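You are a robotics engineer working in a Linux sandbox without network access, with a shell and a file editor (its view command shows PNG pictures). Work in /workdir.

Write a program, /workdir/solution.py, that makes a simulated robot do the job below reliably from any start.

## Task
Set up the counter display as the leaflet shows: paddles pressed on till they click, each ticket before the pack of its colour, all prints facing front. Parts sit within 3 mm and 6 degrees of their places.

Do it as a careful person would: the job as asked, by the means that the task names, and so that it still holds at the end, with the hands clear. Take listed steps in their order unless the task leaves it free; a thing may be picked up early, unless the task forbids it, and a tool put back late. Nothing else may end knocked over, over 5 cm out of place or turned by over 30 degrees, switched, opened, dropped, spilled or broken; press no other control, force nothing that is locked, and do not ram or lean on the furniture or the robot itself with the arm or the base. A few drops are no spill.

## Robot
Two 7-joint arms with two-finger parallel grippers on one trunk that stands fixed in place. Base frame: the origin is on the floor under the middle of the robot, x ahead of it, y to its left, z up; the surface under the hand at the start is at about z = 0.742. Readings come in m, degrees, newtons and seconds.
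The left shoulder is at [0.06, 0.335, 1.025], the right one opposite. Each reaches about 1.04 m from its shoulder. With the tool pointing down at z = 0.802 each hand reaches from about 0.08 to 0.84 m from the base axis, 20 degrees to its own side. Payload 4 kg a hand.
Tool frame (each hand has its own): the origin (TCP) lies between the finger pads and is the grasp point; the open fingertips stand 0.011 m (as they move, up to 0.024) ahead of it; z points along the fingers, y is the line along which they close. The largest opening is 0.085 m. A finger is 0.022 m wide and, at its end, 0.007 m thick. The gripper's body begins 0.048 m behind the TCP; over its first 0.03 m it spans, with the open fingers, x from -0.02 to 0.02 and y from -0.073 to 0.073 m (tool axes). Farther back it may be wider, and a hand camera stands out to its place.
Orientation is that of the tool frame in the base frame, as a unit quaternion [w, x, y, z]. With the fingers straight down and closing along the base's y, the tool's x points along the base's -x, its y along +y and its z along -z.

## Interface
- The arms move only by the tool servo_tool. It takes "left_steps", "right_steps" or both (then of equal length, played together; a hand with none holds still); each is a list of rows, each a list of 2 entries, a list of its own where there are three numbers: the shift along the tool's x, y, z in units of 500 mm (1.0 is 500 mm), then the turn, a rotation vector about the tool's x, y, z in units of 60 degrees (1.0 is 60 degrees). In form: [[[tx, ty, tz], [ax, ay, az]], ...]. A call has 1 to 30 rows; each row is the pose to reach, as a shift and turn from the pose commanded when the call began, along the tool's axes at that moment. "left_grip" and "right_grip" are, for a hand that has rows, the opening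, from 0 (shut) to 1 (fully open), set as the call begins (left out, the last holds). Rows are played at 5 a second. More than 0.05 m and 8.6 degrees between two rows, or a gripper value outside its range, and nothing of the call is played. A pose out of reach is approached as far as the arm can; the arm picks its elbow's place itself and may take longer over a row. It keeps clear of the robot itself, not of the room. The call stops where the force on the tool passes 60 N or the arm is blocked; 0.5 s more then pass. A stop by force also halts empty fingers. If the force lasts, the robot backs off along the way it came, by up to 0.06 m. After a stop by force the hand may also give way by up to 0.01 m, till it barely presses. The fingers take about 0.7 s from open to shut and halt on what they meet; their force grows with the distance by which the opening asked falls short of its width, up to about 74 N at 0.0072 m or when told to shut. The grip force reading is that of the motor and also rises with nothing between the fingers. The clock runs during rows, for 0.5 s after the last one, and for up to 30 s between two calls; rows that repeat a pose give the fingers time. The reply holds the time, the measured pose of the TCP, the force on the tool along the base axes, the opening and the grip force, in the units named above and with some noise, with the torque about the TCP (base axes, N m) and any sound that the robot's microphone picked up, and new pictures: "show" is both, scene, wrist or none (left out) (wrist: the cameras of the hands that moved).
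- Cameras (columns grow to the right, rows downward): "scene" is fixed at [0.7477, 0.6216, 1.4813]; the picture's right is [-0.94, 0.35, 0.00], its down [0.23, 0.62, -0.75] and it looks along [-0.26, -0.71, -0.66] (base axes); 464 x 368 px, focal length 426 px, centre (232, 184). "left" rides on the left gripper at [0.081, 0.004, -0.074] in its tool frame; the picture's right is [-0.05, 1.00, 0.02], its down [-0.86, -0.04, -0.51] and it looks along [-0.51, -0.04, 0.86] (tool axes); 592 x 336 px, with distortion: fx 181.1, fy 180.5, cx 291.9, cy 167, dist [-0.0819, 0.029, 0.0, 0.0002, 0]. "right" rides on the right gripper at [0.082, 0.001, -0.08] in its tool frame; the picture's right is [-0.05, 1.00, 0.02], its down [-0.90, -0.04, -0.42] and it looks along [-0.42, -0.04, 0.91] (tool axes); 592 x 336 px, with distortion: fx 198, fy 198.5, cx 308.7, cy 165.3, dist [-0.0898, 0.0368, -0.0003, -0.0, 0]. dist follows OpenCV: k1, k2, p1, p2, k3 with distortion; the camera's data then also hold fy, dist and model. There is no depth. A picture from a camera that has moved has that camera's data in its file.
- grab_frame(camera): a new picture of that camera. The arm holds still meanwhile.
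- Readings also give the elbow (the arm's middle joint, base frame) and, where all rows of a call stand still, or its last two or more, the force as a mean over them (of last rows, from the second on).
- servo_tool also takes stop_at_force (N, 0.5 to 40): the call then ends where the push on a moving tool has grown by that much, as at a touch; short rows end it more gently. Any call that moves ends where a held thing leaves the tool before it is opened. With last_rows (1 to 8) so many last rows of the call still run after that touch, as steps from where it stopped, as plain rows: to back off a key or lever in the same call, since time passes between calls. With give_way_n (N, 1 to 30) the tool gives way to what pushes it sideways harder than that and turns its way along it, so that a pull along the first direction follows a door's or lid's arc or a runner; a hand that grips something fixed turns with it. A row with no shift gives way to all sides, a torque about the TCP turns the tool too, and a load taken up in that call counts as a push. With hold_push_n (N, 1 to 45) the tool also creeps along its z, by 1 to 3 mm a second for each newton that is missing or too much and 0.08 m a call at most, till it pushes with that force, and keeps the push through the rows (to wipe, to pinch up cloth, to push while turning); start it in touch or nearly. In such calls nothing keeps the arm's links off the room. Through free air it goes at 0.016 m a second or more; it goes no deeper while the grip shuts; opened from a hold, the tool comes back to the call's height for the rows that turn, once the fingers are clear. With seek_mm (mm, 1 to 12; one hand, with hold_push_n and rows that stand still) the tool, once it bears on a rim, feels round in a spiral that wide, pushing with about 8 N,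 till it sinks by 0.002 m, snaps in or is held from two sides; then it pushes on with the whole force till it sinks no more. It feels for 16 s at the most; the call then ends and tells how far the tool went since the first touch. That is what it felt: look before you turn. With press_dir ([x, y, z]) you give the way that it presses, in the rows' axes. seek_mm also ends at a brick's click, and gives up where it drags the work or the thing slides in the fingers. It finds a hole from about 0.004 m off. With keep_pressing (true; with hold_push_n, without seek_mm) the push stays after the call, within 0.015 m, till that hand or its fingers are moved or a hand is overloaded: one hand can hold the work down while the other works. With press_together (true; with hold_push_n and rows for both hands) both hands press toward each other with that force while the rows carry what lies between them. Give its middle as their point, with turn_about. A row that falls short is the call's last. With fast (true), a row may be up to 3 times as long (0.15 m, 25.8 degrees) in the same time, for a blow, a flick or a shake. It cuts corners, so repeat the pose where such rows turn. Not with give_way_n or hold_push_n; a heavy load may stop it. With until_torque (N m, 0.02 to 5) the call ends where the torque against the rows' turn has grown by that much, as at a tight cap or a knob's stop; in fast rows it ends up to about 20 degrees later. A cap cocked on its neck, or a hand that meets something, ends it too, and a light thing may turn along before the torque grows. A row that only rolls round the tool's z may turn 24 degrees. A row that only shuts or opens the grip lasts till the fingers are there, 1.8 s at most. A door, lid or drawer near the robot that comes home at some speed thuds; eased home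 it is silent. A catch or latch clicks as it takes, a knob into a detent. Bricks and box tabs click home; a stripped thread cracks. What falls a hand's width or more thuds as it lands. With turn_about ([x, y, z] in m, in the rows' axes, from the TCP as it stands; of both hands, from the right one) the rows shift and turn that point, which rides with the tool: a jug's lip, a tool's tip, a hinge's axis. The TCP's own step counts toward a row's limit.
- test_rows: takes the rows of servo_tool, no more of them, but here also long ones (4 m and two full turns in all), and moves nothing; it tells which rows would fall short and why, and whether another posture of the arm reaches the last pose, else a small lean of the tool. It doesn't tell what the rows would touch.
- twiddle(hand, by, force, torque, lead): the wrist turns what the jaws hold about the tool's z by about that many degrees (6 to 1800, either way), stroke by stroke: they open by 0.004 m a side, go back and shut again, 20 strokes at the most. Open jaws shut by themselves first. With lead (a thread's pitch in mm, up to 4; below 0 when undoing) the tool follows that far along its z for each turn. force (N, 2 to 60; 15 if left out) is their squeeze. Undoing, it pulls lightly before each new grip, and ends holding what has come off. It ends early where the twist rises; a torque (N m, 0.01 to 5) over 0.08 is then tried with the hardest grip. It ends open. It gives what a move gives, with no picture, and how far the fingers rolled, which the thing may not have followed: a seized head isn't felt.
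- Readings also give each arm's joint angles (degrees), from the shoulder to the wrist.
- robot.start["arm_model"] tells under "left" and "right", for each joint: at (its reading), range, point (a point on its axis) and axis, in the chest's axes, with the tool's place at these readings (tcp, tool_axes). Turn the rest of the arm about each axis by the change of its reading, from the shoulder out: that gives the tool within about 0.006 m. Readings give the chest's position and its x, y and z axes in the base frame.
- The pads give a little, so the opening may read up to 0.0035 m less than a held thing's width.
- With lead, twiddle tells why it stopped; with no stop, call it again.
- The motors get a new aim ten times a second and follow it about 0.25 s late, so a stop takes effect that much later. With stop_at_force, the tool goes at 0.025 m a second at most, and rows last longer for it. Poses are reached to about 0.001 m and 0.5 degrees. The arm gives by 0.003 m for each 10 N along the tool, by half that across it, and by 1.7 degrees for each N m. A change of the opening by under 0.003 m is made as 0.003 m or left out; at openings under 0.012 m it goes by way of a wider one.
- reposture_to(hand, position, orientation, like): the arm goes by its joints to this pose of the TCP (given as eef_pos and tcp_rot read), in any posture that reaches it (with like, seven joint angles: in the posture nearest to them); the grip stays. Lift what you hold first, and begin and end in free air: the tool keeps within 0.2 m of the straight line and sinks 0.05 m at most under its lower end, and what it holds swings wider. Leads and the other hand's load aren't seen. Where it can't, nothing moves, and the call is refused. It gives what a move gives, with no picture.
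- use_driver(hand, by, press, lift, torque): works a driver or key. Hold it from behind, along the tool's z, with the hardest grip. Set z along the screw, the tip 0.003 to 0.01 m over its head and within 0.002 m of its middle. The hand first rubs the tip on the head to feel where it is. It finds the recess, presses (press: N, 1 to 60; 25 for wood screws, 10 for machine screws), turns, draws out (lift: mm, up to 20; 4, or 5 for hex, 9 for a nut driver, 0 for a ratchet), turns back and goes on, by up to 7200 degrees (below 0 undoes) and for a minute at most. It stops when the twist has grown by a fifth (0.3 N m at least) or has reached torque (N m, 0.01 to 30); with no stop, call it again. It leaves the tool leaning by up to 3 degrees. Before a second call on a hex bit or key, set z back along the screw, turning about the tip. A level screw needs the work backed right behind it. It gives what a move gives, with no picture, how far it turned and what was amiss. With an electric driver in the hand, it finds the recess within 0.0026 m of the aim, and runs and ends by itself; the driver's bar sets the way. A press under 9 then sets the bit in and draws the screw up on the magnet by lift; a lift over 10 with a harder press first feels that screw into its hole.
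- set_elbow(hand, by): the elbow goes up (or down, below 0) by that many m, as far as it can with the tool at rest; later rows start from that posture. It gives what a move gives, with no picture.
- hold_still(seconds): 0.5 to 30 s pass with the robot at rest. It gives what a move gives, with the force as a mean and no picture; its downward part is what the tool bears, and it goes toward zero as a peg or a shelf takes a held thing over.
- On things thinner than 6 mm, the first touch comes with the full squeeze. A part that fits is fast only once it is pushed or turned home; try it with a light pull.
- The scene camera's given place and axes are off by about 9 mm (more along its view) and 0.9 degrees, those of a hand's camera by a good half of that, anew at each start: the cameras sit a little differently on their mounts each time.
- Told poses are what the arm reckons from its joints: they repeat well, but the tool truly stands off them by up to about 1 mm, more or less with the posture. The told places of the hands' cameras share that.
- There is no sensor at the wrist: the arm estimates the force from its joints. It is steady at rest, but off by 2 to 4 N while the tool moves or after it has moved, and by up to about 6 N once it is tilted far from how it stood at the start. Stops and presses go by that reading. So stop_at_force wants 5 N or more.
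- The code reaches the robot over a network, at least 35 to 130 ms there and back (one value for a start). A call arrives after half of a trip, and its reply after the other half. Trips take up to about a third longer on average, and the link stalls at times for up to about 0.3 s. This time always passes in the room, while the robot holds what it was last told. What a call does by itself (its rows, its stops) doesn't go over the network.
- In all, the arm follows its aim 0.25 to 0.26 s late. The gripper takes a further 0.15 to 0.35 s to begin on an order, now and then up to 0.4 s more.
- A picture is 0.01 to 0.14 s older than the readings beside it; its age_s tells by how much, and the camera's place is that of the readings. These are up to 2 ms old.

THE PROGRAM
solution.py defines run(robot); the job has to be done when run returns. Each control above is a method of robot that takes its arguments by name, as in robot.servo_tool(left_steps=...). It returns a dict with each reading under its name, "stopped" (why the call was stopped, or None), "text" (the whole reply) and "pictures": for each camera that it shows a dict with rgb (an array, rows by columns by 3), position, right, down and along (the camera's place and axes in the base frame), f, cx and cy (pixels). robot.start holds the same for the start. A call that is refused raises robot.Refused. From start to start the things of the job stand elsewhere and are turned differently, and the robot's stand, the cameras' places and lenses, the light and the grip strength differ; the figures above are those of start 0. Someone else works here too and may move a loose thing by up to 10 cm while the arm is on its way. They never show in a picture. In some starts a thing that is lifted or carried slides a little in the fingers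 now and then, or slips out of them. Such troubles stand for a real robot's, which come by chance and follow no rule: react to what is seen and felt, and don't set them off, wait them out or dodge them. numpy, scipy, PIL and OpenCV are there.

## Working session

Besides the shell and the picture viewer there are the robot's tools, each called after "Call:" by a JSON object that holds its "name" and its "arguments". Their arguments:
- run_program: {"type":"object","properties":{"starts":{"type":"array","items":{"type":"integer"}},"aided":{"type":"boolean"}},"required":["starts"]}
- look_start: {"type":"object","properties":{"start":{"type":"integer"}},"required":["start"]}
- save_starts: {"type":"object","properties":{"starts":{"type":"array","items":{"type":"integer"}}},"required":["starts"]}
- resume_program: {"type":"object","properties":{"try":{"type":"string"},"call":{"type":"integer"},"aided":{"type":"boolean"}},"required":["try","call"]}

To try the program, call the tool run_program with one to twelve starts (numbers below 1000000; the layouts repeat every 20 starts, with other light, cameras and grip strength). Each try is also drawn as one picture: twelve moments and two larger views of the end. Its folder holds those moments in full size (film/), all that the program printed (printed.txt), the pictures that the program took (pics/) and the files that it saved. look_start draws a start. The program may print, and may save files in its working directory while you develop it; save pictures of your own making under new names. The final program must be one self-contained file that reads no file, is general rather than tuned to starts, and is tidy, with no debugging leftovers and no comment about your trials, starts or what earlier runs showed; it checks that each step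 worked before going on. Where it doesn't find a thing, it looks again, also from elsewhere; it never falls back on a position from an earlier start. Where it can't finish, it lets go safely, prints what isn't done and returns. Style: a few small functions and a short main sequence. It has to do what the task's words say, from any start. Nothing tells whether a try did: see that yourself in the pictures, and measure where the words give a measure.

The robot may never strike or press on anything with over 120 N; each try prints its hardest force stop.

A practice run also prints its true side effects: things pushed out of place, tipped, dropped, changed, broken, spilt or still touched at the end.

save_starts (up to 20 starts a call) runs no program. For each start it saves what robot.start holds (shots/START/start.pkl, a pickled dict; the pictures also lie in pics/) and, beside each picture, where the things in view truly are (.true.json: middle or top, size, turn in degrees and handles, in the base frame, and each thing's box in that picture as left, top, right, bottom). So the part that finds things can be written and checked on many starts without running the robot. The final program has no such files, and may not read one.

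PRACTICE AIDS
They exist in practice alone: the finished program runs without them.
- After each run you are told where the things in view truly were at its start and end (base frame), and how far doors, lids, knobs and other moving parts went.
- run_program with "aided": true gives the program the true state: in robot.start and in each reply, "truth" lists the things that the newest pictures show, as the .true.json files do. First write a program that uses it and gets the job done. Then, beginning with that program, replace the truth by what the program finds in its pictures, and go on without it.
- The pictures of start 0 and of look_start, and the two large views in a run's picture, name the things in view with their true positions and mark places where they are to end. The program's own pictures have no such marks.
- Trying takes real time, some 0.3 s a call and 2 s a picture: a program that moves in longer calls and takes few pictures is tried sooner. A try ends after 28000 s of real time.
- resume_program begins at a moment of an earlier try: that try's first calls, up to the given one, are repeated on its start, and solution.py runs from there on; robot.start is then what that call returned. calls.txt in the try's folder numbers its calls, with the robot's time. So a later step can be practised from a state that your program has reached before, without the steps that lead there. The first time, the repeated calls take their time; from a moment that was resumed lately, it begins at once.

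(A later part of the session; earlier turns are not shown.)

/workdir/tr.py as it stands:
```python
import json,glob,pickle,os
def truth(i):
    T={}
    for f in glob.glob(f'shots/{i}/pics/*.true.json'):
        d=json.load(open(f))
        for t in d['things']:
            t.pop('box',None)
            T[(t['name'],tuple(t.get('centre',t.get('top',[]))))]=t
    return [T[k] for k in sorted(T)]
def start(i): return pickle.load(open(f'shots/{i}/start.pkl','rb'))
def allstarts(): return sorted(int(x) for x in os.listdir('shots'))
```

View /workdir/pics/m.png

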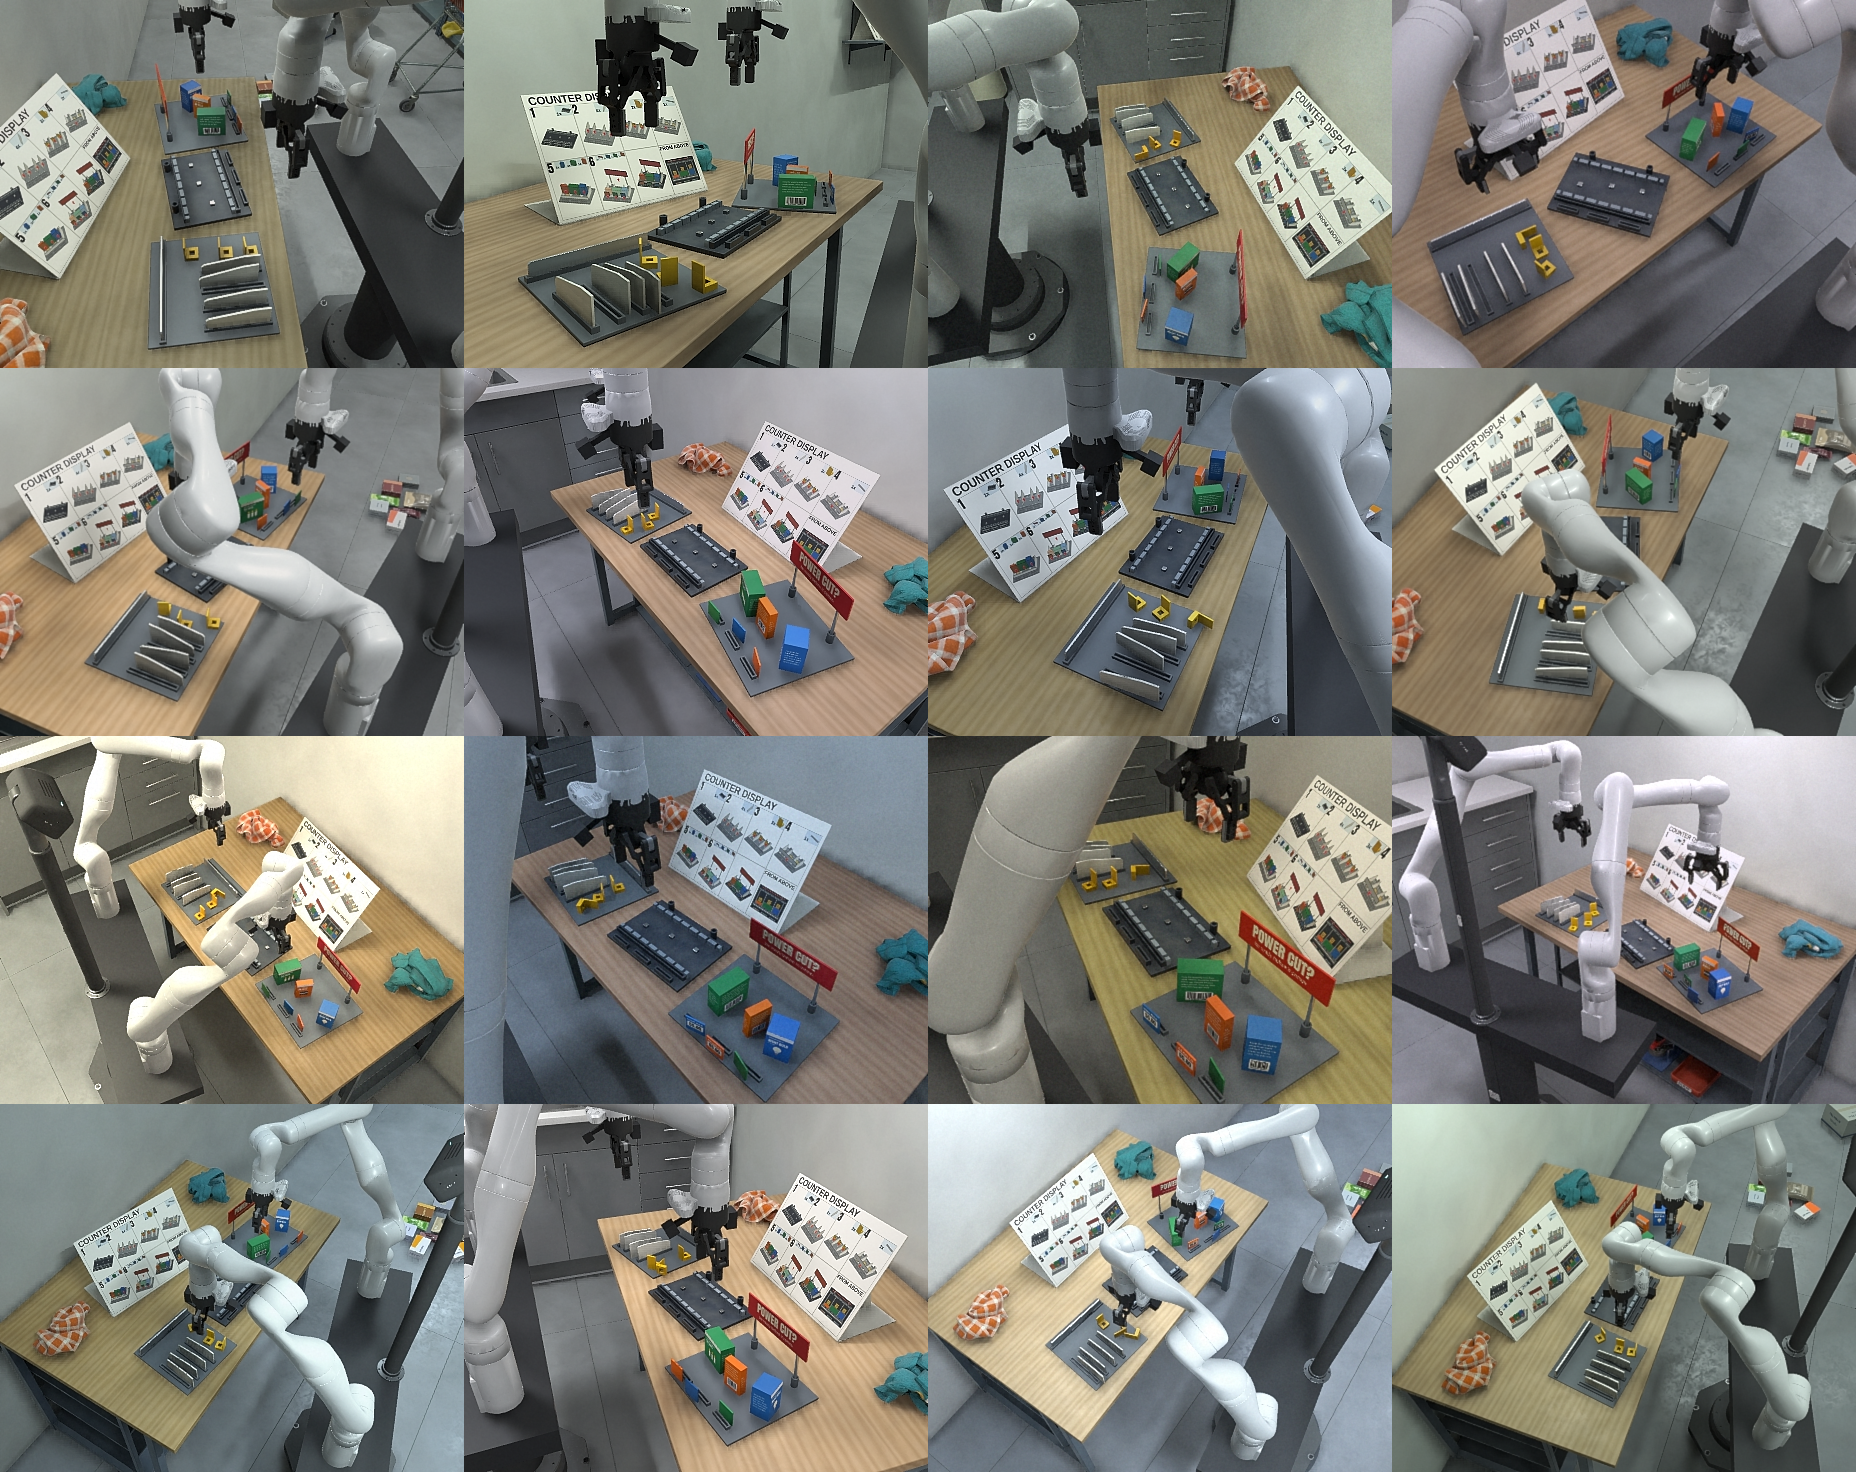

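```bash
cd /workdir; python3 - <<'E'
from tr import *
import numpy as np
from scipy.spatial.transform import Rotation as R
for i in allstarts():
    T=truth(i)
    for t in T:
        if t['name'] in('goods board','display base'): print(i,t)
for i in allstarts():
    s=start(i)
    o=[]
    for h in('left','right'):
        q=s[h+'_tcp_rot'];M=R.from_quat(q,scalar_first=True).as_matrix();p=s['pictures'][h]
        o+=[np.round(M.T@(p['position']-s[h+'_eef_pos']),3),np.round(M.T@p['along'],2),p['f'],p.get('model'),np.round(p['dist'][:2],2)]
    print(i,*o)
E
```

```text
3 {'name': 'goods board', 'centre': [0.582, -0.388, 0.753], 'size': [0.264, 0.245, 0.034], 'yaw': -103.0, 'tilt': 0, 'foot_top_z': [0.736, 0.77]}
6 {'name': 'display base', 'centre': [0.577, 0.055, 0.752], 'size': [0.254, 0.188, 0.038], 'yaw': -79.0, 'tilt': 0, 'foot_top_z': [0.733, 0.77]}
8 {'name': 'goods board', 'centre': [0.513, -0.52, 0.767], 'size': [0.279, 0.259, 0.036], 'yaw': -84.0, 'tilt': 0, 'foot_top_z': [0.749, 0.785]}
10 {'name': 'goods board', 'centre': [0.659, -0.452, 0.749], 'size': [0.261, 0.242, 0.034], 'yaw': -107.0, 'tilt': 0, 'foot_top_z': [0.732, 0.766]}
11 {'name': 'goods board', 'centre': [0.561, -0.458, 0.755], 'size': [0.259, 0.241, 0.033], 'yaw': -84.0, 'tilt': 0, 'foot_top_z': [0.739, 0.772]}
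14 {'name': 'goods board', 'centre': [0.436, -0.543, 0.765], 'size': [0.27, 0.251, 0.035], 'yaw': -94.0, 'tilt': 0, 'foot_top_z': [0.748, 0.782]}
16 {'name': 'goods board', 'centre': [0.595, -0.318, 0.764], 'size': [0.275, 0.255, 0.035], 'yaw': -82.0, 'tilt': 0, 'foot_top_z': [0.746, 0.781]}
19 {'name': 'goods board', 'centre': [0.425, -0.523, 0.761], 'size': [0.26, 0.241, 0.033], 'yaw': -123.0, 'tilt': 0, 'foot_top_z': [0.744, 0.778]}
21 {'name': 'goods board', 'centre': [0.563, -0.473, 0.759], 'size': [0.259, 0.241, 0.033], 'yaw': -79.0, 'tilt': 0, 'foot_top_z': [0.742, 0.776]}
22 {'name': 'display base', 'centre': [0.621, -0.06, 0.753], 'size': [0.261, 0.193, 0.039], 'yaw': -109.0, 'tilt': 0, 'foot_top_z': [0.734, 0.772]}
0 [ 0.082  0.004 -0.074] [-0.5  -0.04  0.86] 181.1 radial [-0.08  0.03] [ 0.083  0.002 -0.081] [-0.42 -0.04  0.91] 198.0 radial [-0.09  0.04]
1 [ 0.085 -0.005 -0.078] [-0.38  0.03  0.92] 198.3 radial [-0.09  0.02] [ 0.076  0.003 -0.075] [-0.49 -0.05  0.87] 190.1 radial [-0.08  0.03]
2 [ 0.081 -0.002 -0.077] [-0.38  0.02  0.92] 175.9 radial [-0.11  0.02] [ 0.085  0.007 -0.077] [-0.4   0.03  0.92] 201.4 radial [-0.08  0.02]
3 [ 0.077 -0.005 -0.075] [-0.37  0.01  0.93] 199.7 radial [-0.12  0.04] [ 0.085 -0.001 -0.078] [-0.42 -0.04  0.91] 196.0 radial [-0.14  0.05]
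4 [ 0.084 -0.006 -0.082] [-0.37 -0.06  0.93] 228.2 radial [-0.08  0.01] [ 0.08  -0.005 -0.077] [-0.35 -0.05  0.93] 239.4 radial [-0.1   0.01]
5 [ 0.078 -0.002 -0.079] [-0.44 -0.02  0.9 ] 318.1 radial [-0.1  -0.01] [ 0.086 -0.005 -0.078] [-0.47 -0.01  0.88] 206.3 radial [-0.12  0.03]
6 [ 0.083  0.    -0.081] [-0.43 -0.04  0.9 ] 260.0 radial [-0.11  0.01] [ 0.076 -0.001 -0.076] [-0.5  -0.05  0.86] 188.0 radial [-0.09  0.03]
7 [ 0.077  0.006 -0.078] [-0.36 -0.06  0.93] 214.3 radial [-0.07  0.05] [ 0.076 -0.001 -0.075] [-0.49 -0.    0.87] 207.0 radial [-0.09  0.02]
8 [ 0.088  0.004 -0.082] [-0.44  0.01  0.9 ] 255.1 radial [-0.06 -0.  ] [ 0.078  0.005 -0.079] [-0.36  0.01  0.93] 197.0 radial [-0.09  0.04]
9 [ 0.081  0.005 -0.076] [-0.47  0.01  0.88] 199.7 radial [-0.12  0.04] [ 0.081 -0.004 -0.077] [-0.5  -0.05  0.86] 197.2 radial [-0.1   0.02]
10 [ 0.081 -0.006 -0.079] [-0.49 -0.01  0.87] 186.0 radial [-0.08  0.03] [ 0.083 -0.005 -0.077] [-0.42  0.03  0.91] 209.1 radial [-0.07  0.01]
11 [ 0.078  0.004 -0.078] [-0.49  0.02  0.87] 200.6 radial [-0.08  0.01] [ 0.085  0.005 -0.077] [-0.42 -0.01  0.91] 195.6 radial [-0.12  0.04]
12 [ 0.082  0.003 -0.076] [-0.48  0.    0.88] 197.3 radial [-0.1   0.02] [ 0.081  0.004 -0.076] [-0.37  0.05  0.93] 187.1 radial [-0.11  0.03]
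13 [ 0.084  0.    -0.079] [-0.4  -0.01  0.92] 170.4 radial [-0.07  0.02] [ 0.078 -0.005 -0.077] [-0.41 -0.04  0.91] 259.2 radial [-0.08 -0.  ]
14 [ 0.083 -0.    -0.076] [-0.43  0.02  0.9 ] 178.7 radial [-0.06  0.03] [ 0.082  0.    -0.079] [-0.38 -0.    0.92] 209.0 radial [-0.11  0.02]
15 [ 0.087  0.005 -0.08 ] [-0.44 -0.01  0.9 ] 189.1 radial [-0.09  0.03] [ 0.075  0.004 -0.075] [-0.44  0.06  0.9 ] 179.1 radial [-0.07  0.03]
16 [ 0.08   0.    -0.079] [-0.48  0.03  0.88] 214.4 radial [-0.09  0.02] [ 0.083  0.003 -0.079] [-0.37 -0.02  0.93] 199.3 radial [-0.1   0.03]
17 [ 0.084  0.003 -0.079] [-0.49  0.02  0.87] 191.9 radial [-0.06  0.01] [ 0.081 -0.004 -0.081] [-0.44 -0.04  0.9 ] 207.8 radial [-0.08  0.01]
18 [ 0.076  0.002 -0.075] [-0.48 -0.01  0.88] 199.8 radial [-0.08  0.03] [ 0.083 -0.003 -0.079] [-0.47  0.05  0.88] 196.8 radial [-0.12  0.04]
19 [ 0.077 -0.003 -0.08 ] [-0.48 -0.03  0.88] 199.1 radial [-0.1   0.02] [ 0.075  0.002 -0.074] [-0.5   0.04  0.87] 182.9 radial [-0.09  0.02]
20 [ 0.083  0.004 -0.076] [-0.48  0.02  0.88] 306.2 radial [-0.1 -0. ] [ 0.081  0.005 -0.079] [-0.45  0.01  0.89] 173.6 radial [-0.1   0.02]
21 [ 0.081 -0.003 -0.079] [-0.38 -0.04  0.93] 195.8 radial [-0.11  0.04] [ 0.079  0.006 -0.077] [-0.38 -0.02  0.92] 202.1 radial [-0.13  0.03]
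22 [ 0.079  0.    -0.079] [-0.45  0.07  0.89] 199.6 radial [-0.12  0.05] [ 0.079  0.001 -0.079] [-0.46  0.07  0.89] 284.3 radial [-0.09 -0.  ]
40 [ 0.081  0.006 -0.075] [-0.44 -0.02  0.9 ] 215.4 radial [-0.13  0.02] [ 0.081  0.005 -0.077] [-0.49 -0.04  0.87] 195.2 radial [-0.08  0.02]
```

```bash
cd /workdir; mkdir -p src
cat > src/xlib.py <<'E'
import numpy as np, cv2, pickle
from scipy.spatial.transform import Rotation as Rot
def unit(v): v=np.asarray(v,float); return v/np.linalg.norm(v)
def rz(d): return Rot.from_euler('z',d,degrees=True).as_matrix()
def ry(d): return Rot.from_euler('y',d,degrees=True).as_matrix()
def rx(d): return Rot.from_euler('x',d,degrees=True).as_matrix()
DOWN=np.diag([-1.,1,-1])
class Arm:
    def __init__(s,robot,side):
        s.r=robot;s.side=side;s.take(robot.start);s.log=[]
        p=robot.start['pictures'][side]
        s.cp=s.R.T@(p['position']-s.p); s.cR=s.R.T@np.c_[p['right'],p['down'],p['along']]
    def take(s,r):
        s.last=r;s.p=np.array(r[s.side+'_eef_pos']);s.R=Rot.from_quat(r[s.side+'_tcp_rot'],scalar_first=True).as_matrix();return r
    def rows(s,p,R,step=.045,ang=8):
        d=s.R.T@(np.asarray(p)-s.p);w=Rot.from_matrix(s.R.T@R).as_rotvec(degrees=True)
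        n=int(max(1,np.ceil(np.linalg.norm(d)/step),np.ceil(np.linalg.norm(w)/ang)))
        return [[list(d*k/n/.5),list(w*k/n/60)] for k in range(1,n+1)]
    def go(s,p,R=None,grip=None,step=.045,hold=0,**k):
        rows=s.rows(p,s.R if R is None else R,step)[:30]
        rows=(rows+[rows[-1]]*hold)[:30]
        k[s.side+'_steps']=rows
        if grip is not None:k[s.side+'_grip']=grip
        r=s.take(s.r.servo_tool(**k))
        print(s.side,'t',r['clock'],'go',np.round(p,4),'err',np.round((s.p-p)*1000,1),'F',r[s.side+'_contact_force'],'gap',r[s.side+'_finger_gap'],r[s.side+'_joint angles'],r['stopped'])
        return r
    def snap(s,name):
        r=s.take(s.r.grab_frame(camera=s.side));pickle.dump(r,open(name+'.pkl','wb'));return r
    def view(s,target,dist,yaw,pitch,name):
        R=rz(yaw)@ry(-pitch)@DOWN
        a=R@s.cR@unit([0,-.15,1])
        p=np.asarray(target)-a*dist-R@s.cp
        s.go(p,R,hold=1);return s.snap(name)
E
cat > src/x1.py <<'E'
def run(robot):
    L=Arm(robot,'left');R=Arm(robot,'right')
    print(robot.start.get('truth') is not None)
    L.go([.45,.3,1.05],DOWN)
    b=[.50,-.16,.755]
    R.view(b,.30,-20,0,'b0')
    R.view(b,.22,-20,-20,'b1')
    R.view(b,.20,-20,0,'b2')
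    R.view(b,.20,-20,25,'b3')
    R.view(b,.22,30,0,'b4')
    R.view(b,.22,70,0,'b5')
    R.view(b,.22,-70,0,'b6')
    R.view(b,.35,-20,0,'b7')
    R.view([.8,-.25,.87],.33,-20,25,'l0')
    R.view([.8,-.25,.87],.26,-20,25,'l1')
    R.go([.45,-.35,1.05],DOWN)
    R.view([.49,-.46,.78],.3,-22,0,'g0')
    R.view([.49,-.46,.78],.28,-22,30,'g1')
    L.view([.6,.13,.77],.28,-22,0,'d0')
    L.view([.6,.13,.77],.22,-22,-20,'d1')
    L.view([.6,.13,.77],.22,-90,15,'d2')
    L.view([.55,.08,.77],.18,-22,0,'d3')
    print(L.last['text'])
    print(L.last.keys())
E
cat src/xlib.py src/x1.py > solution.py
```

```text
(no output)
```

Call:
{"name": "run_program", "arguments": {"starts": [0], "aided": true}}

```text
start 0: the program crashed; ended at 4 s after 3 calls; force stops 0; side effects: none; picture: runs/004_start0/film.png
truly, at the start (base frame, m): divider middle [0.589, 0.237, 0.776], turned 65.0 degrees; divider middle [0.59, 0.207, 0.776], turned 68.0 degrees; divider middle [0.575, 0.17, 0.776], turned 68.0 degrees; divider middle [0.56, 0.132, 0.776], turned 68.0 degrees; cell pack middle [0.514, -0.48, 0.789], turned 143.0 degrees; orange ticket middle [0.364, -0.496, 0.771], turned 75.0 degrees; tea light pack middle [0.504, -0.375, 0.787], turned 48.0 degrees; green ticket middle [0.456, -0.351, 0.771], turned 85.0 degrees; night bulb pack middle [0.45, -0.546, 0.79], turned -176.0 degrees; blue ticket middle [0.407, -0.398, 0.771], turned 64.0 degrees; front fence middle [0.7, 0.098, 0.767], turned 68.0 degrees; header sign middle [0.594, -0.497, 0.827], turned -113.0 degrees; paddle middle [0.503, 0.09, 0.773], turned -92.0 degrees; paddle middle [0.547, 0.082, 0.773], turned -12.0 degrees; paddle middle [0.617, 0.046, 0.773], turned -53.0 degrees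; divider board middle [0.612, 0.133, 0.751], turned -112.0 degrees
truly, at the end (base frame, m): divider middle [0.589, 0.237, 0.776], turned 65.0 degrees; divider middle [0.59, 0.207, 0.776], turned 68.0 degrees; divider middle [0.575, 0.17, 0.776], turned 68.0 degrees; divider middle [0.56, 0.132, 0.776], turned 68.0 degrees; cell pack middle [0.514, -0.48, 0.789], turned 143.0 degrees; orange ticket middle [0.364, -0.496, 0.771], turned 75.0 degrees; tea light pack middle [0.504, -0.375, 0.787], turned 48.0 degrees; green ticket middle [0.456, -0.351, 0.771], turned 85.0 degrees; night bulb pack middle [0.45, -0.546, 0.79], turned -176.0 degrees; blue ticket middle [0.407, -0.398, 0.771], turned 64.0 degrees; front fence middle [0.7, 0.098, 0.767], turned 68.0 degrees; header sign middle [0.594, -0.497, 0.827], turned -113.0 degrees; paddle middle [0.503, 0.09, 0.773], turned -92.0 degrees; paddle middle [0.547, 0.082, 0.773], turned -12.0 degrees; paddle middle [0.617, 0.046, 0.773], turned -53.0 degrees; display base middle [0.559, -0.149, 0.761], turned -110.0 degrees
True
left t 2.3 go [0.45 0.3  1.05] err [-0.1 -0.1  0.1] F [0.4, -2.0, 0.7] gap 0.0852 [-25.6, 15.5, -38.8, 91.4, 9.9, 76.6, 165.6] None
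right t 4.0 go [ 0.5021 -0.1509  0.9619] err [-0.4  0.2 -0.4] F [0.5, 1.2, -0.7] gap 0.0852 [-11.9, 40.0, -60.3, 86.0, 35.5, 74.7, 107.9] None
Traceback (most recent call last):
  File "solution.py", line 39, in run
    R.view(b,.30,-20,0,'b0')
    ~~~~~~^^^^^^^^^^^^^^^^^^
  File "solution.py", line 33, in view
    s.go(p,R,hold=1);return s.snap(name)
                            ~~~~~~^^^^^^
  File "solution.py", line 28, in snap
    r=s.take(s.r.grab_frame(camera=s.side));pickle.dump(r,open(name+'.pkl','wb'));return r
  File "solution.py", line 14, in take
    s.last=r;s.p=np.array(r[s.side+'_eef_pos']);s.R=Rot.from_quat(r[s.side+'_tcp_rot'],scalar_first=True).as_matrix();return r
                          ~^^^^^^^^^^^^^^^^^^^
KeyError: 'right_eef_pos'
```

```bash
cd /workdir; python3 - <<'E'
s=open('src/xlib.py').read()
s=s.replace("r=s.take(s.r.grab_frame(camera=s.side));","r={**s.last,**s.r.grab_frame(camera=s.side)};")
open('src/xlib.py','w').write(s)
E
cat src/xlib.py src/x1.py > solution.py
```

```text
(no output)
```

Call:
{"name": "run_program", "arguments": {"starts": [0], "aided": true}}

```text
start 0: the program ran to its end; ended at 37 s after 34 calls; force stops 0; side effects: none; picture: runs/005_start0/film.png
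truly, at the start (base frame, m): divider middle [0.589, 0.237, 0.776], turned 65.0 degrees; divider middle [0.59, 0.207, 0.776], turned 68.0 degrees; divider middle [0.575, 0.17, 0.776], turned 68.0 degrees; divider middle [0.56, 0.132, 0.776], turned 68.0 degrees; cell pack middle [0.514, -0.48, 0.789], turned 143.0 degrees; orange ticket middle [0.364, -0.496, 0.771], turned 75.0 degrees; tea light pack middle [0.504, -0.375, 0.787], turned 48.0 degrees; green ticket middle [0.456, -0.351, 0.771], turned 85.0 degrees; night bulb pack middle [0.45, -0.546, 0.79], turned -176.0 degrees; blue ticket middle [0.407, -0.398, 0.771], turned 64.0 degrees; front fence middle [0.7, 0.098, 0.767], turned 68.0 degrees; header sign middle [0.594, -0.497, 0.827], turned -113.0 degrees; paddle middle [0.503, 0.09, 0.773], turned -92.0 degrees; paddle middle [0.547, 0.082, 0.773], turned -12.0 degrees; paddle middle [0.617, 0.046, 0.773], turned -53.0 degrees; divider board middle [0.612, 0.133, 0.751], turned -112.0 degrees
truly, at the end (base frame, m): divider middle [0.589, 0.237, 0.776], turned 65.0 degrees; divider middle [0.59, 0.207, 0.776], turned 68.0 degrees; divider middle [0.575, 0.17, 0.776], turned 68.0 degrees; divider middle [0.56, 0.132, 0.776], turned 68.0 degrees; cell pack middle [0.514, -0.48, 0.789], turned 143.0 degrees; orange ticket middle [0.364, -0.496, 0.771], turned 75.0 degrees; tea light pack middle [0.504, -0.375, 0.787], turned 48.0 degrees; green ticket middle [0.456, -0.351, 0.771], turned 85.0 degrees; night bulb pack middle [0.45, -0.546, 0.79], turned -176.0 degrees; blue ticket middle [0.407, -0.398, 0.771], turned 64.0 degrees; front fence middle [0.7, 0.098, 0.767], turned 68.0 degrees; header sign middle [0.594, -0.497, 0.827], turned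 -113.0 degrees; paddle middle [0.503, 0.09, 0.773], turned -92.0 degrees; paddle middle [0.547, 0.082, 0.773], turned -12.0 degrees; paddle middle [0.617, 0.046, 0.773], turned -53.0 degrees; divider board middle [0.612, 0.133, 0.751], turned -112.0 degrees
8.1, 98.9] None
right t 21.8 go [ 0.7017 -0.2033  1.0796] err [ 0.8 -0.5  0.4] F [3.3, -1.2, -0.5] gap 0.0852 [-7.6, 48.1, -69.6, 57.0, 67.5, 87.9, 116.1] None
right t 23.1 go [ 0.7443 -0.2214  1.0271] err [-0.5 -0.3  0.2] F [0.6, 0.3, -0.8] gap 0.0852 [-8.4, 53.3, -66.8, 56.1, 69.7, 82.0, 117.6] None
right t 25.3 go [ 0.45 -0.35  1.05] err [-0.3 -0.3 -0.6] F [0.9, 1.7, -0.9] gap 0.0852 [-53.5, 43.0, -96.4, 91.5, 43.1, 92.8, 138.1] None
right t 26.9 go [ 0.4924 -0.451   0.9869] err [-0.2 -0.6 -1.2] F [3.1, -0.6, -0.8] gap 0.0852 [-57.6, 48.8, -84.5, 88.1, 48.3, 87.5, 130.7] None
right t 28.6 go [ 0.4097 -0.4184  0.9449] err [0.4 0.4 0.3] F [2.1, 0.0, 0.5] gap 0.0852 [-82.5, 28.9, -97.6, 136.6, 74.9, 45.4, 92.5] None
left t 31.5 go [0.5824 0.1438 0.9559] err [1.1 1.  0.3] F [0.7, -0.3, 0.5] gap 0.0852 [0.3, 42.7, -38.7, 69.1, 25.9, 76.4, 164.6] None
left t 33.3 go [0.6434 0.1168 0.8921] err [-7.2  2.4  6.6] F [0.4, 0.0, 1.2] gap 0.0852 [16.1, 73.1, -46.1, 14.2, 42.5, 114.8, 175.2] None
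left t 35.4 go [0.604 0.163 0.896] err [ 18.6 -27.    0.9] F [0.9, 0.2, -0.6] gap 0.0852 [-1.3, 83.2, -112.5, 52.0, 93.2, 117.2, 175.3] None
left t 37.1 go [0.5654 0.0766 0.8631] err [-0.6 -0.1 -0.4] F [1.0, -0.4, 0.0] gap 0.0852 [-3.9, 79.4, -98.1, 74.5, 81.9, 100.4, 129.6] None
clock: 37.1
left_eef_pos: [0.5648, 0.0765, 0.8627]
left_tcp_rot: [0.002, 0.188, 0.982, 0.0]
left_contact_force: [1.0, -0.4, 0.0]
left_torque: [0.0, 0.38, 0.08]
left_finger_gap: 0.0852
left_grip_force: 0.1
left_joint angles: [-3.9, 79.4, -98.1, 74.5, 81.9, 100.4, 129.6]
left_elbow: [0.471, 0.3708, 1.1092]
right_eef_pos: [0.4101, -0.4181, 0.9452]
right_tcp_rot: [0.254, 0.186, 0.948, -0.049]
right_contact_force: [3.1, -1.2, -0.3]
right_torque: [0.05, 0.46, -0.15]
right_finger_gap: 0.0852
right_grip_force: 0.0
right_joint angles: [-82.5, 29.0, -97.7, 136.5, 74.8, 45.4, 92.6]
right_elbow: [0.073, -0.5281, 1.396]
left joints allow a turn about the tool's z of: [40.0, -360.0]
chest position: [-0.0001, 0.0001, 1.0248]
chest axes: [[1.0, 0.0, 0.0], [0.0, 1.0, 0.0], [0.0, 0.0, 1.0]]
dict_keys(['stopped', 'text', 'clock', 'left_eef_pos', 'left_tcp_rot', 'left_contact_force', 'left_torque', 'left_finger_gap', 'left_grip_force', 'left_joint angles', 'left_elbow', 'right_eef_pos', 'right_tcp_rot', 'right_contact_force', 'right_torque', 'right_finger_gap', 'right_grip_force', 'right_joint angles', 'right_elbow', "left joints allow a turn about the tool's z of", 'chest position', 'chest axes', 'truth', 'pictures'])
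```

```bash
cd /workdir; ls runs/005_start0 runs/005_start0/pics | head -60 | tr '\n' ' '; head -12 runs/005_start0/printed.txt; cat > sh.py <<'E'
import pickle,cv2,numpy as np,sys
def pic(run,n):
    r=pickle.load(open(f'runs/{run}/{n}.pkl','rb'));return list(r['pictures'].values())[0]
if __name__=='__main__':
    run=sys.argv[1];z=float(sys.argv[2]);cols=int(sys.argv[3])
    ims=[cv2.resize(pic(run,n)['rgb'][::-1,::-1,::-1],None,fx=z,fy=z,interpolation=cv2.INTER_CUBIC) for n in sys.argv[4:]]
    while len(ims)%cols: ims.append(ims[0]*0)
    cv2.imwrite('pics/m.png',np.vstack([np.hstack(ims[k:k+cols]) for k in range(0,len(ims),cols)]))
E
python3 sh.py 005_start0 2.6 1 l0 l1
```

```text
runs/005_start0: b0.pkl b1.pkl b2.pkl b3.pkl b4.pkl b5.pkl b6.pkl b7.pkl calls.txt d0.pkl d1.pkl d2.pkl d3.pkl film film.png g0.pkl g1.pkl l0.pkl l1.pkl pics printed.txt solution.py  runs/005_start0/pics: 000_left.json 000_left.png 000_right.json 000_right.png 000_scene.json 000_scene.png 003_right.json 003_right.png 006_right.json 006_right.png 008_right.json 008_right.png 010_right.json 010_right.png 013_right.json 013_right.png 015_right.json 015_right.png 018_right.json 018_right.png 020_right.json 020_right.png 022_right.json 022_right.png 025_right.json 025_right.png 028_right.json 028_right.png 031_right.json 031_right.png 033_left.json 033_left.png 035_left.json 035_left.png 038_left.json True
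left t 2.3 go [0.45 0.3  1.05] err [-0.1 -0.1  0.1] F [0.4, -2.0, 0.7] gap 0.0852 [-25.6, 15.5, -38.8, 91.4, 9.9, 76.6, 165.6] None
right t 4.0 go [ 0.5021 -0.1509  0.9619] err [-0.4  0.2 -0.4] F [0.5, 1.2, -0.7] gap 0.0852 [-11.9, 40.0, -60.3, 86.0, 35.5, 74.7, 107.9] None
right t 5.5 go [ 0.5629 -0.1761  0.8701] err [-0.2  0.1  0.2] F [0.9, 0.3, 0.2] gap 0.0852 [-10.6, 62.5, -56.3, 61.9, 32.0, 88.4, 124.0] None
right t 7.0 go [ 0.5273 -0.1639  0.8661] err [0.1 0.  0.1] F [1.7, 1.9, 1.5] gap 0.0852 [-11.2, 48.4, -55.0, 90.5, 43.1, 64.2, 106.0] None
right t 8.7 go [ 0.4808 -0.147   0.8671] err [0.5 0.5 0.8] F [1.8, 0.5, -1.2] gap 0.0852 [11.3, 31.9, -36.0, 115.8, 64.8, 44.9, 67.4] None
right t 11.1 go [ 0.5153 -0.1438  0.8852] err [-0.6 -0.3 -0.7] F [2.2, 0.6, -1.2] gap 0.0852 [-14.5, 56.8, -73.9, 89.5, 55.3, 76.9, 144.0] None
right t 12.9 go [ 0.5013 -0.1377  0.8852] err [ 0.4  0.1 -0.1] F [-0.9, 0.5, -0.4] gap 0.0852 [-15.4, 65.0, -87.0, 91.8, 65.3, 86.5, 175.0] None
right t 17.4 go [ 0.5133 -0.1779  0.8852] err [ 0.7 -0.2  0.2] F [-0.7, 2.1, 1.3] gap 0.0852 [-15.7, 48.1, -61.6, 92.3, 45.1, 67.9, 54.0] None
right t 19.7 go [ 0.4894 -0.1444  1.0099] err [-0.7  0.3  0.1] F [2.4, 1.4, 1.4] gap 0.0852 [-16.3, 45.6, -80.1, 82.3, 44.7, 88.1, 98.9] None
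right t 21.8 go [ 0.7017 -0.2033  1.0796] err [ 0.8 -0.5  0.4] F [3.3, -1.2, -0.5] gap 0.0852 [-7.6, 48.1, -69.6, 57.0, 67.5, 87.9, 116.1] None
right t 23.1 go [ 0.7443 -0.2214  1.0271] err [-0.5 -0.3  0.2] F [0.6, 0.3, -0.8] gap 0.0852 [-8.4, 53.3, -66.8, 56.1, 69.7, 82.0, 117.6] None
```

View /workdir/pics/m.png

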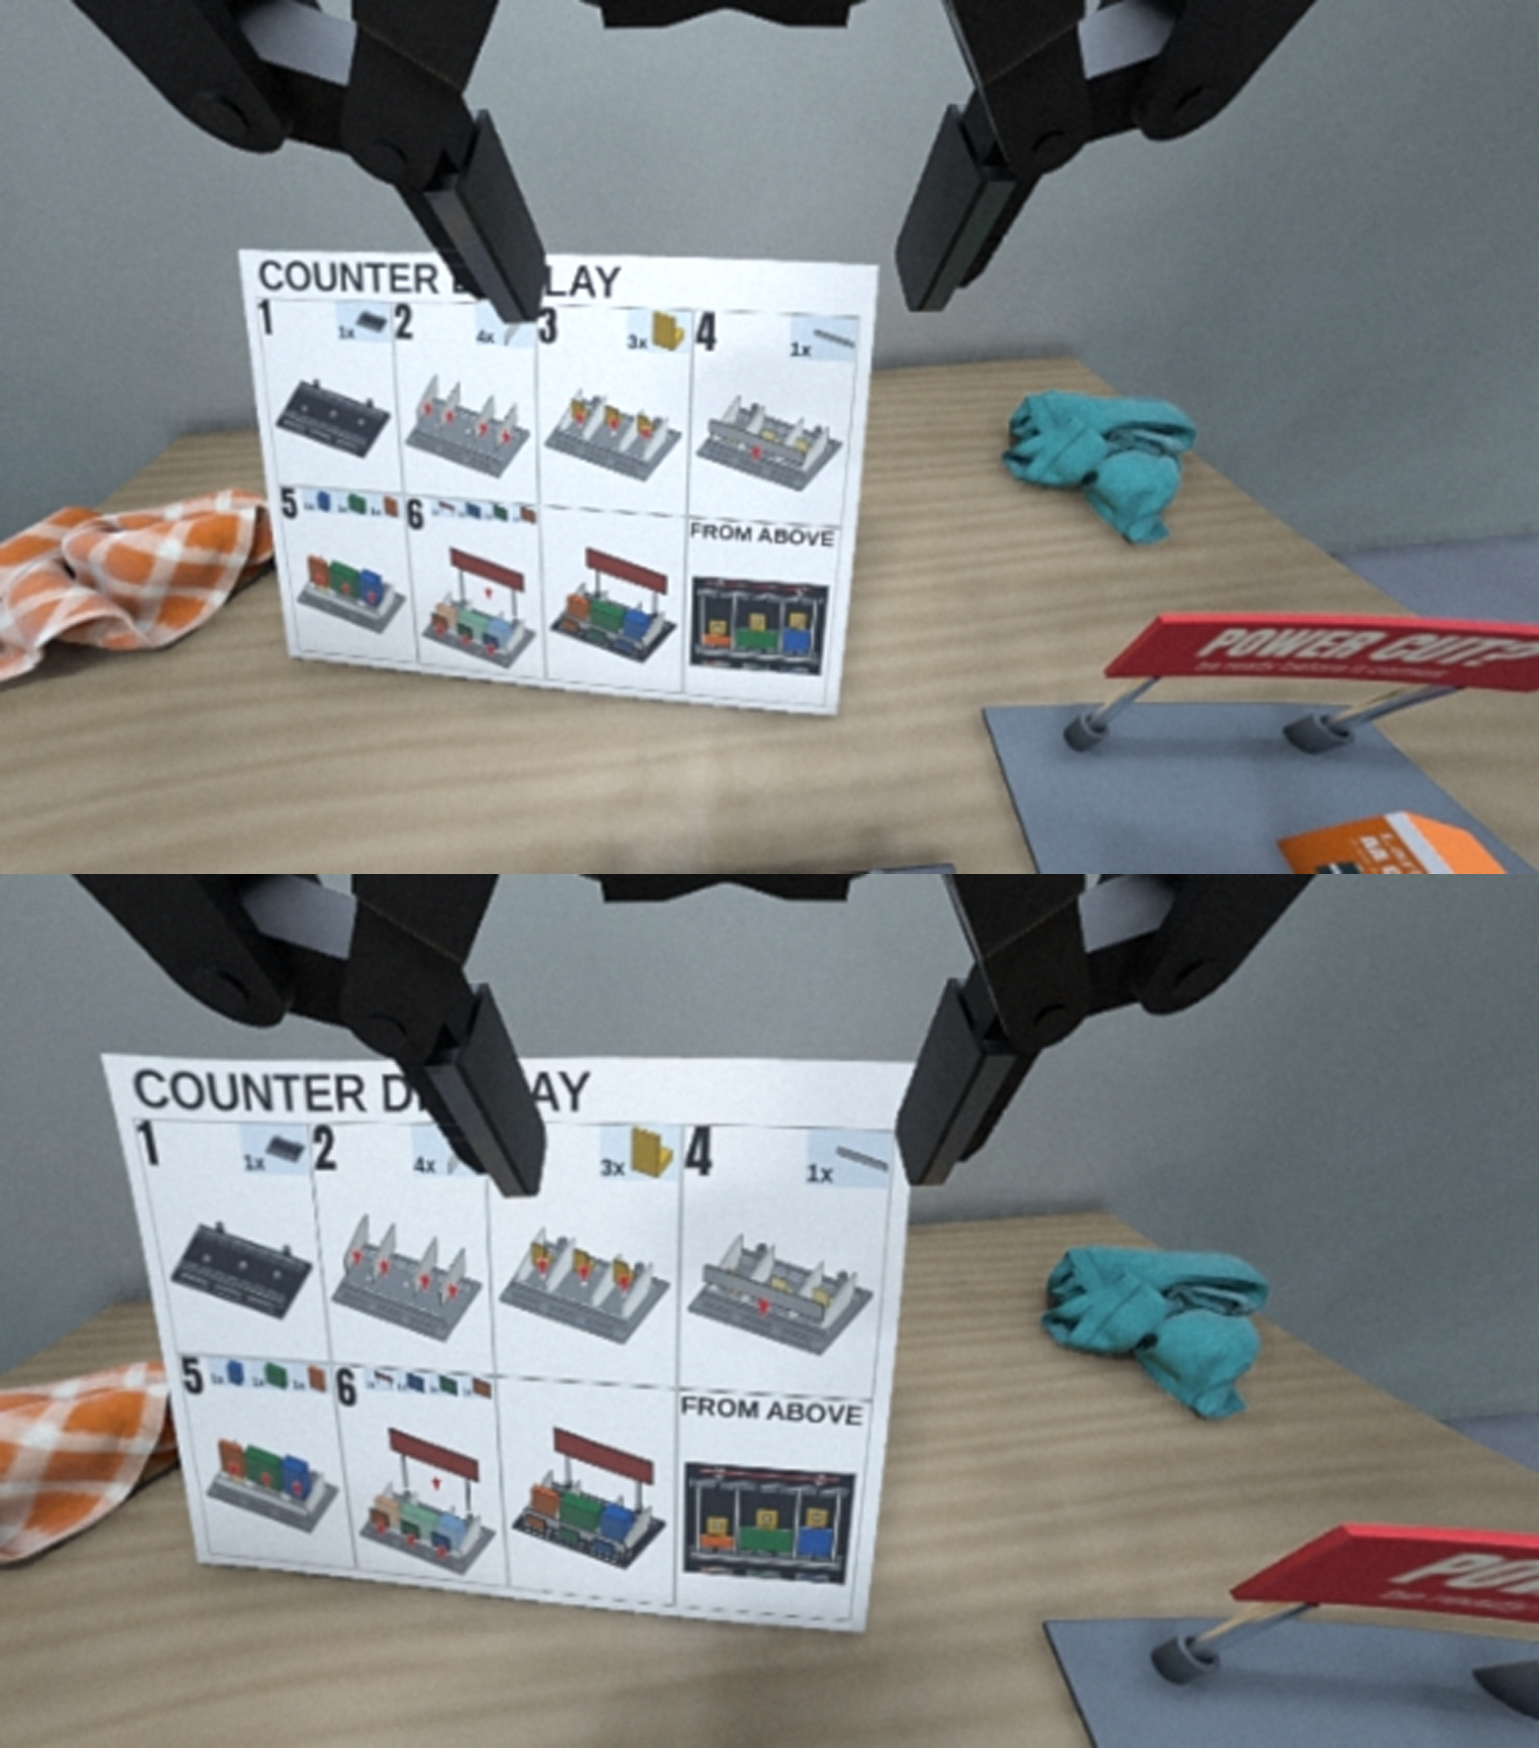

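```bash
cd /workdir; python3 sh.py 005_start0 1.6 2 b1 b2 b3 b5; cp pics/m.png pics/m1.png; python3 sh.py 005_start0 1.6 2 g0 g1 d0 d1 d2 d3
```

```text
(no output)
```

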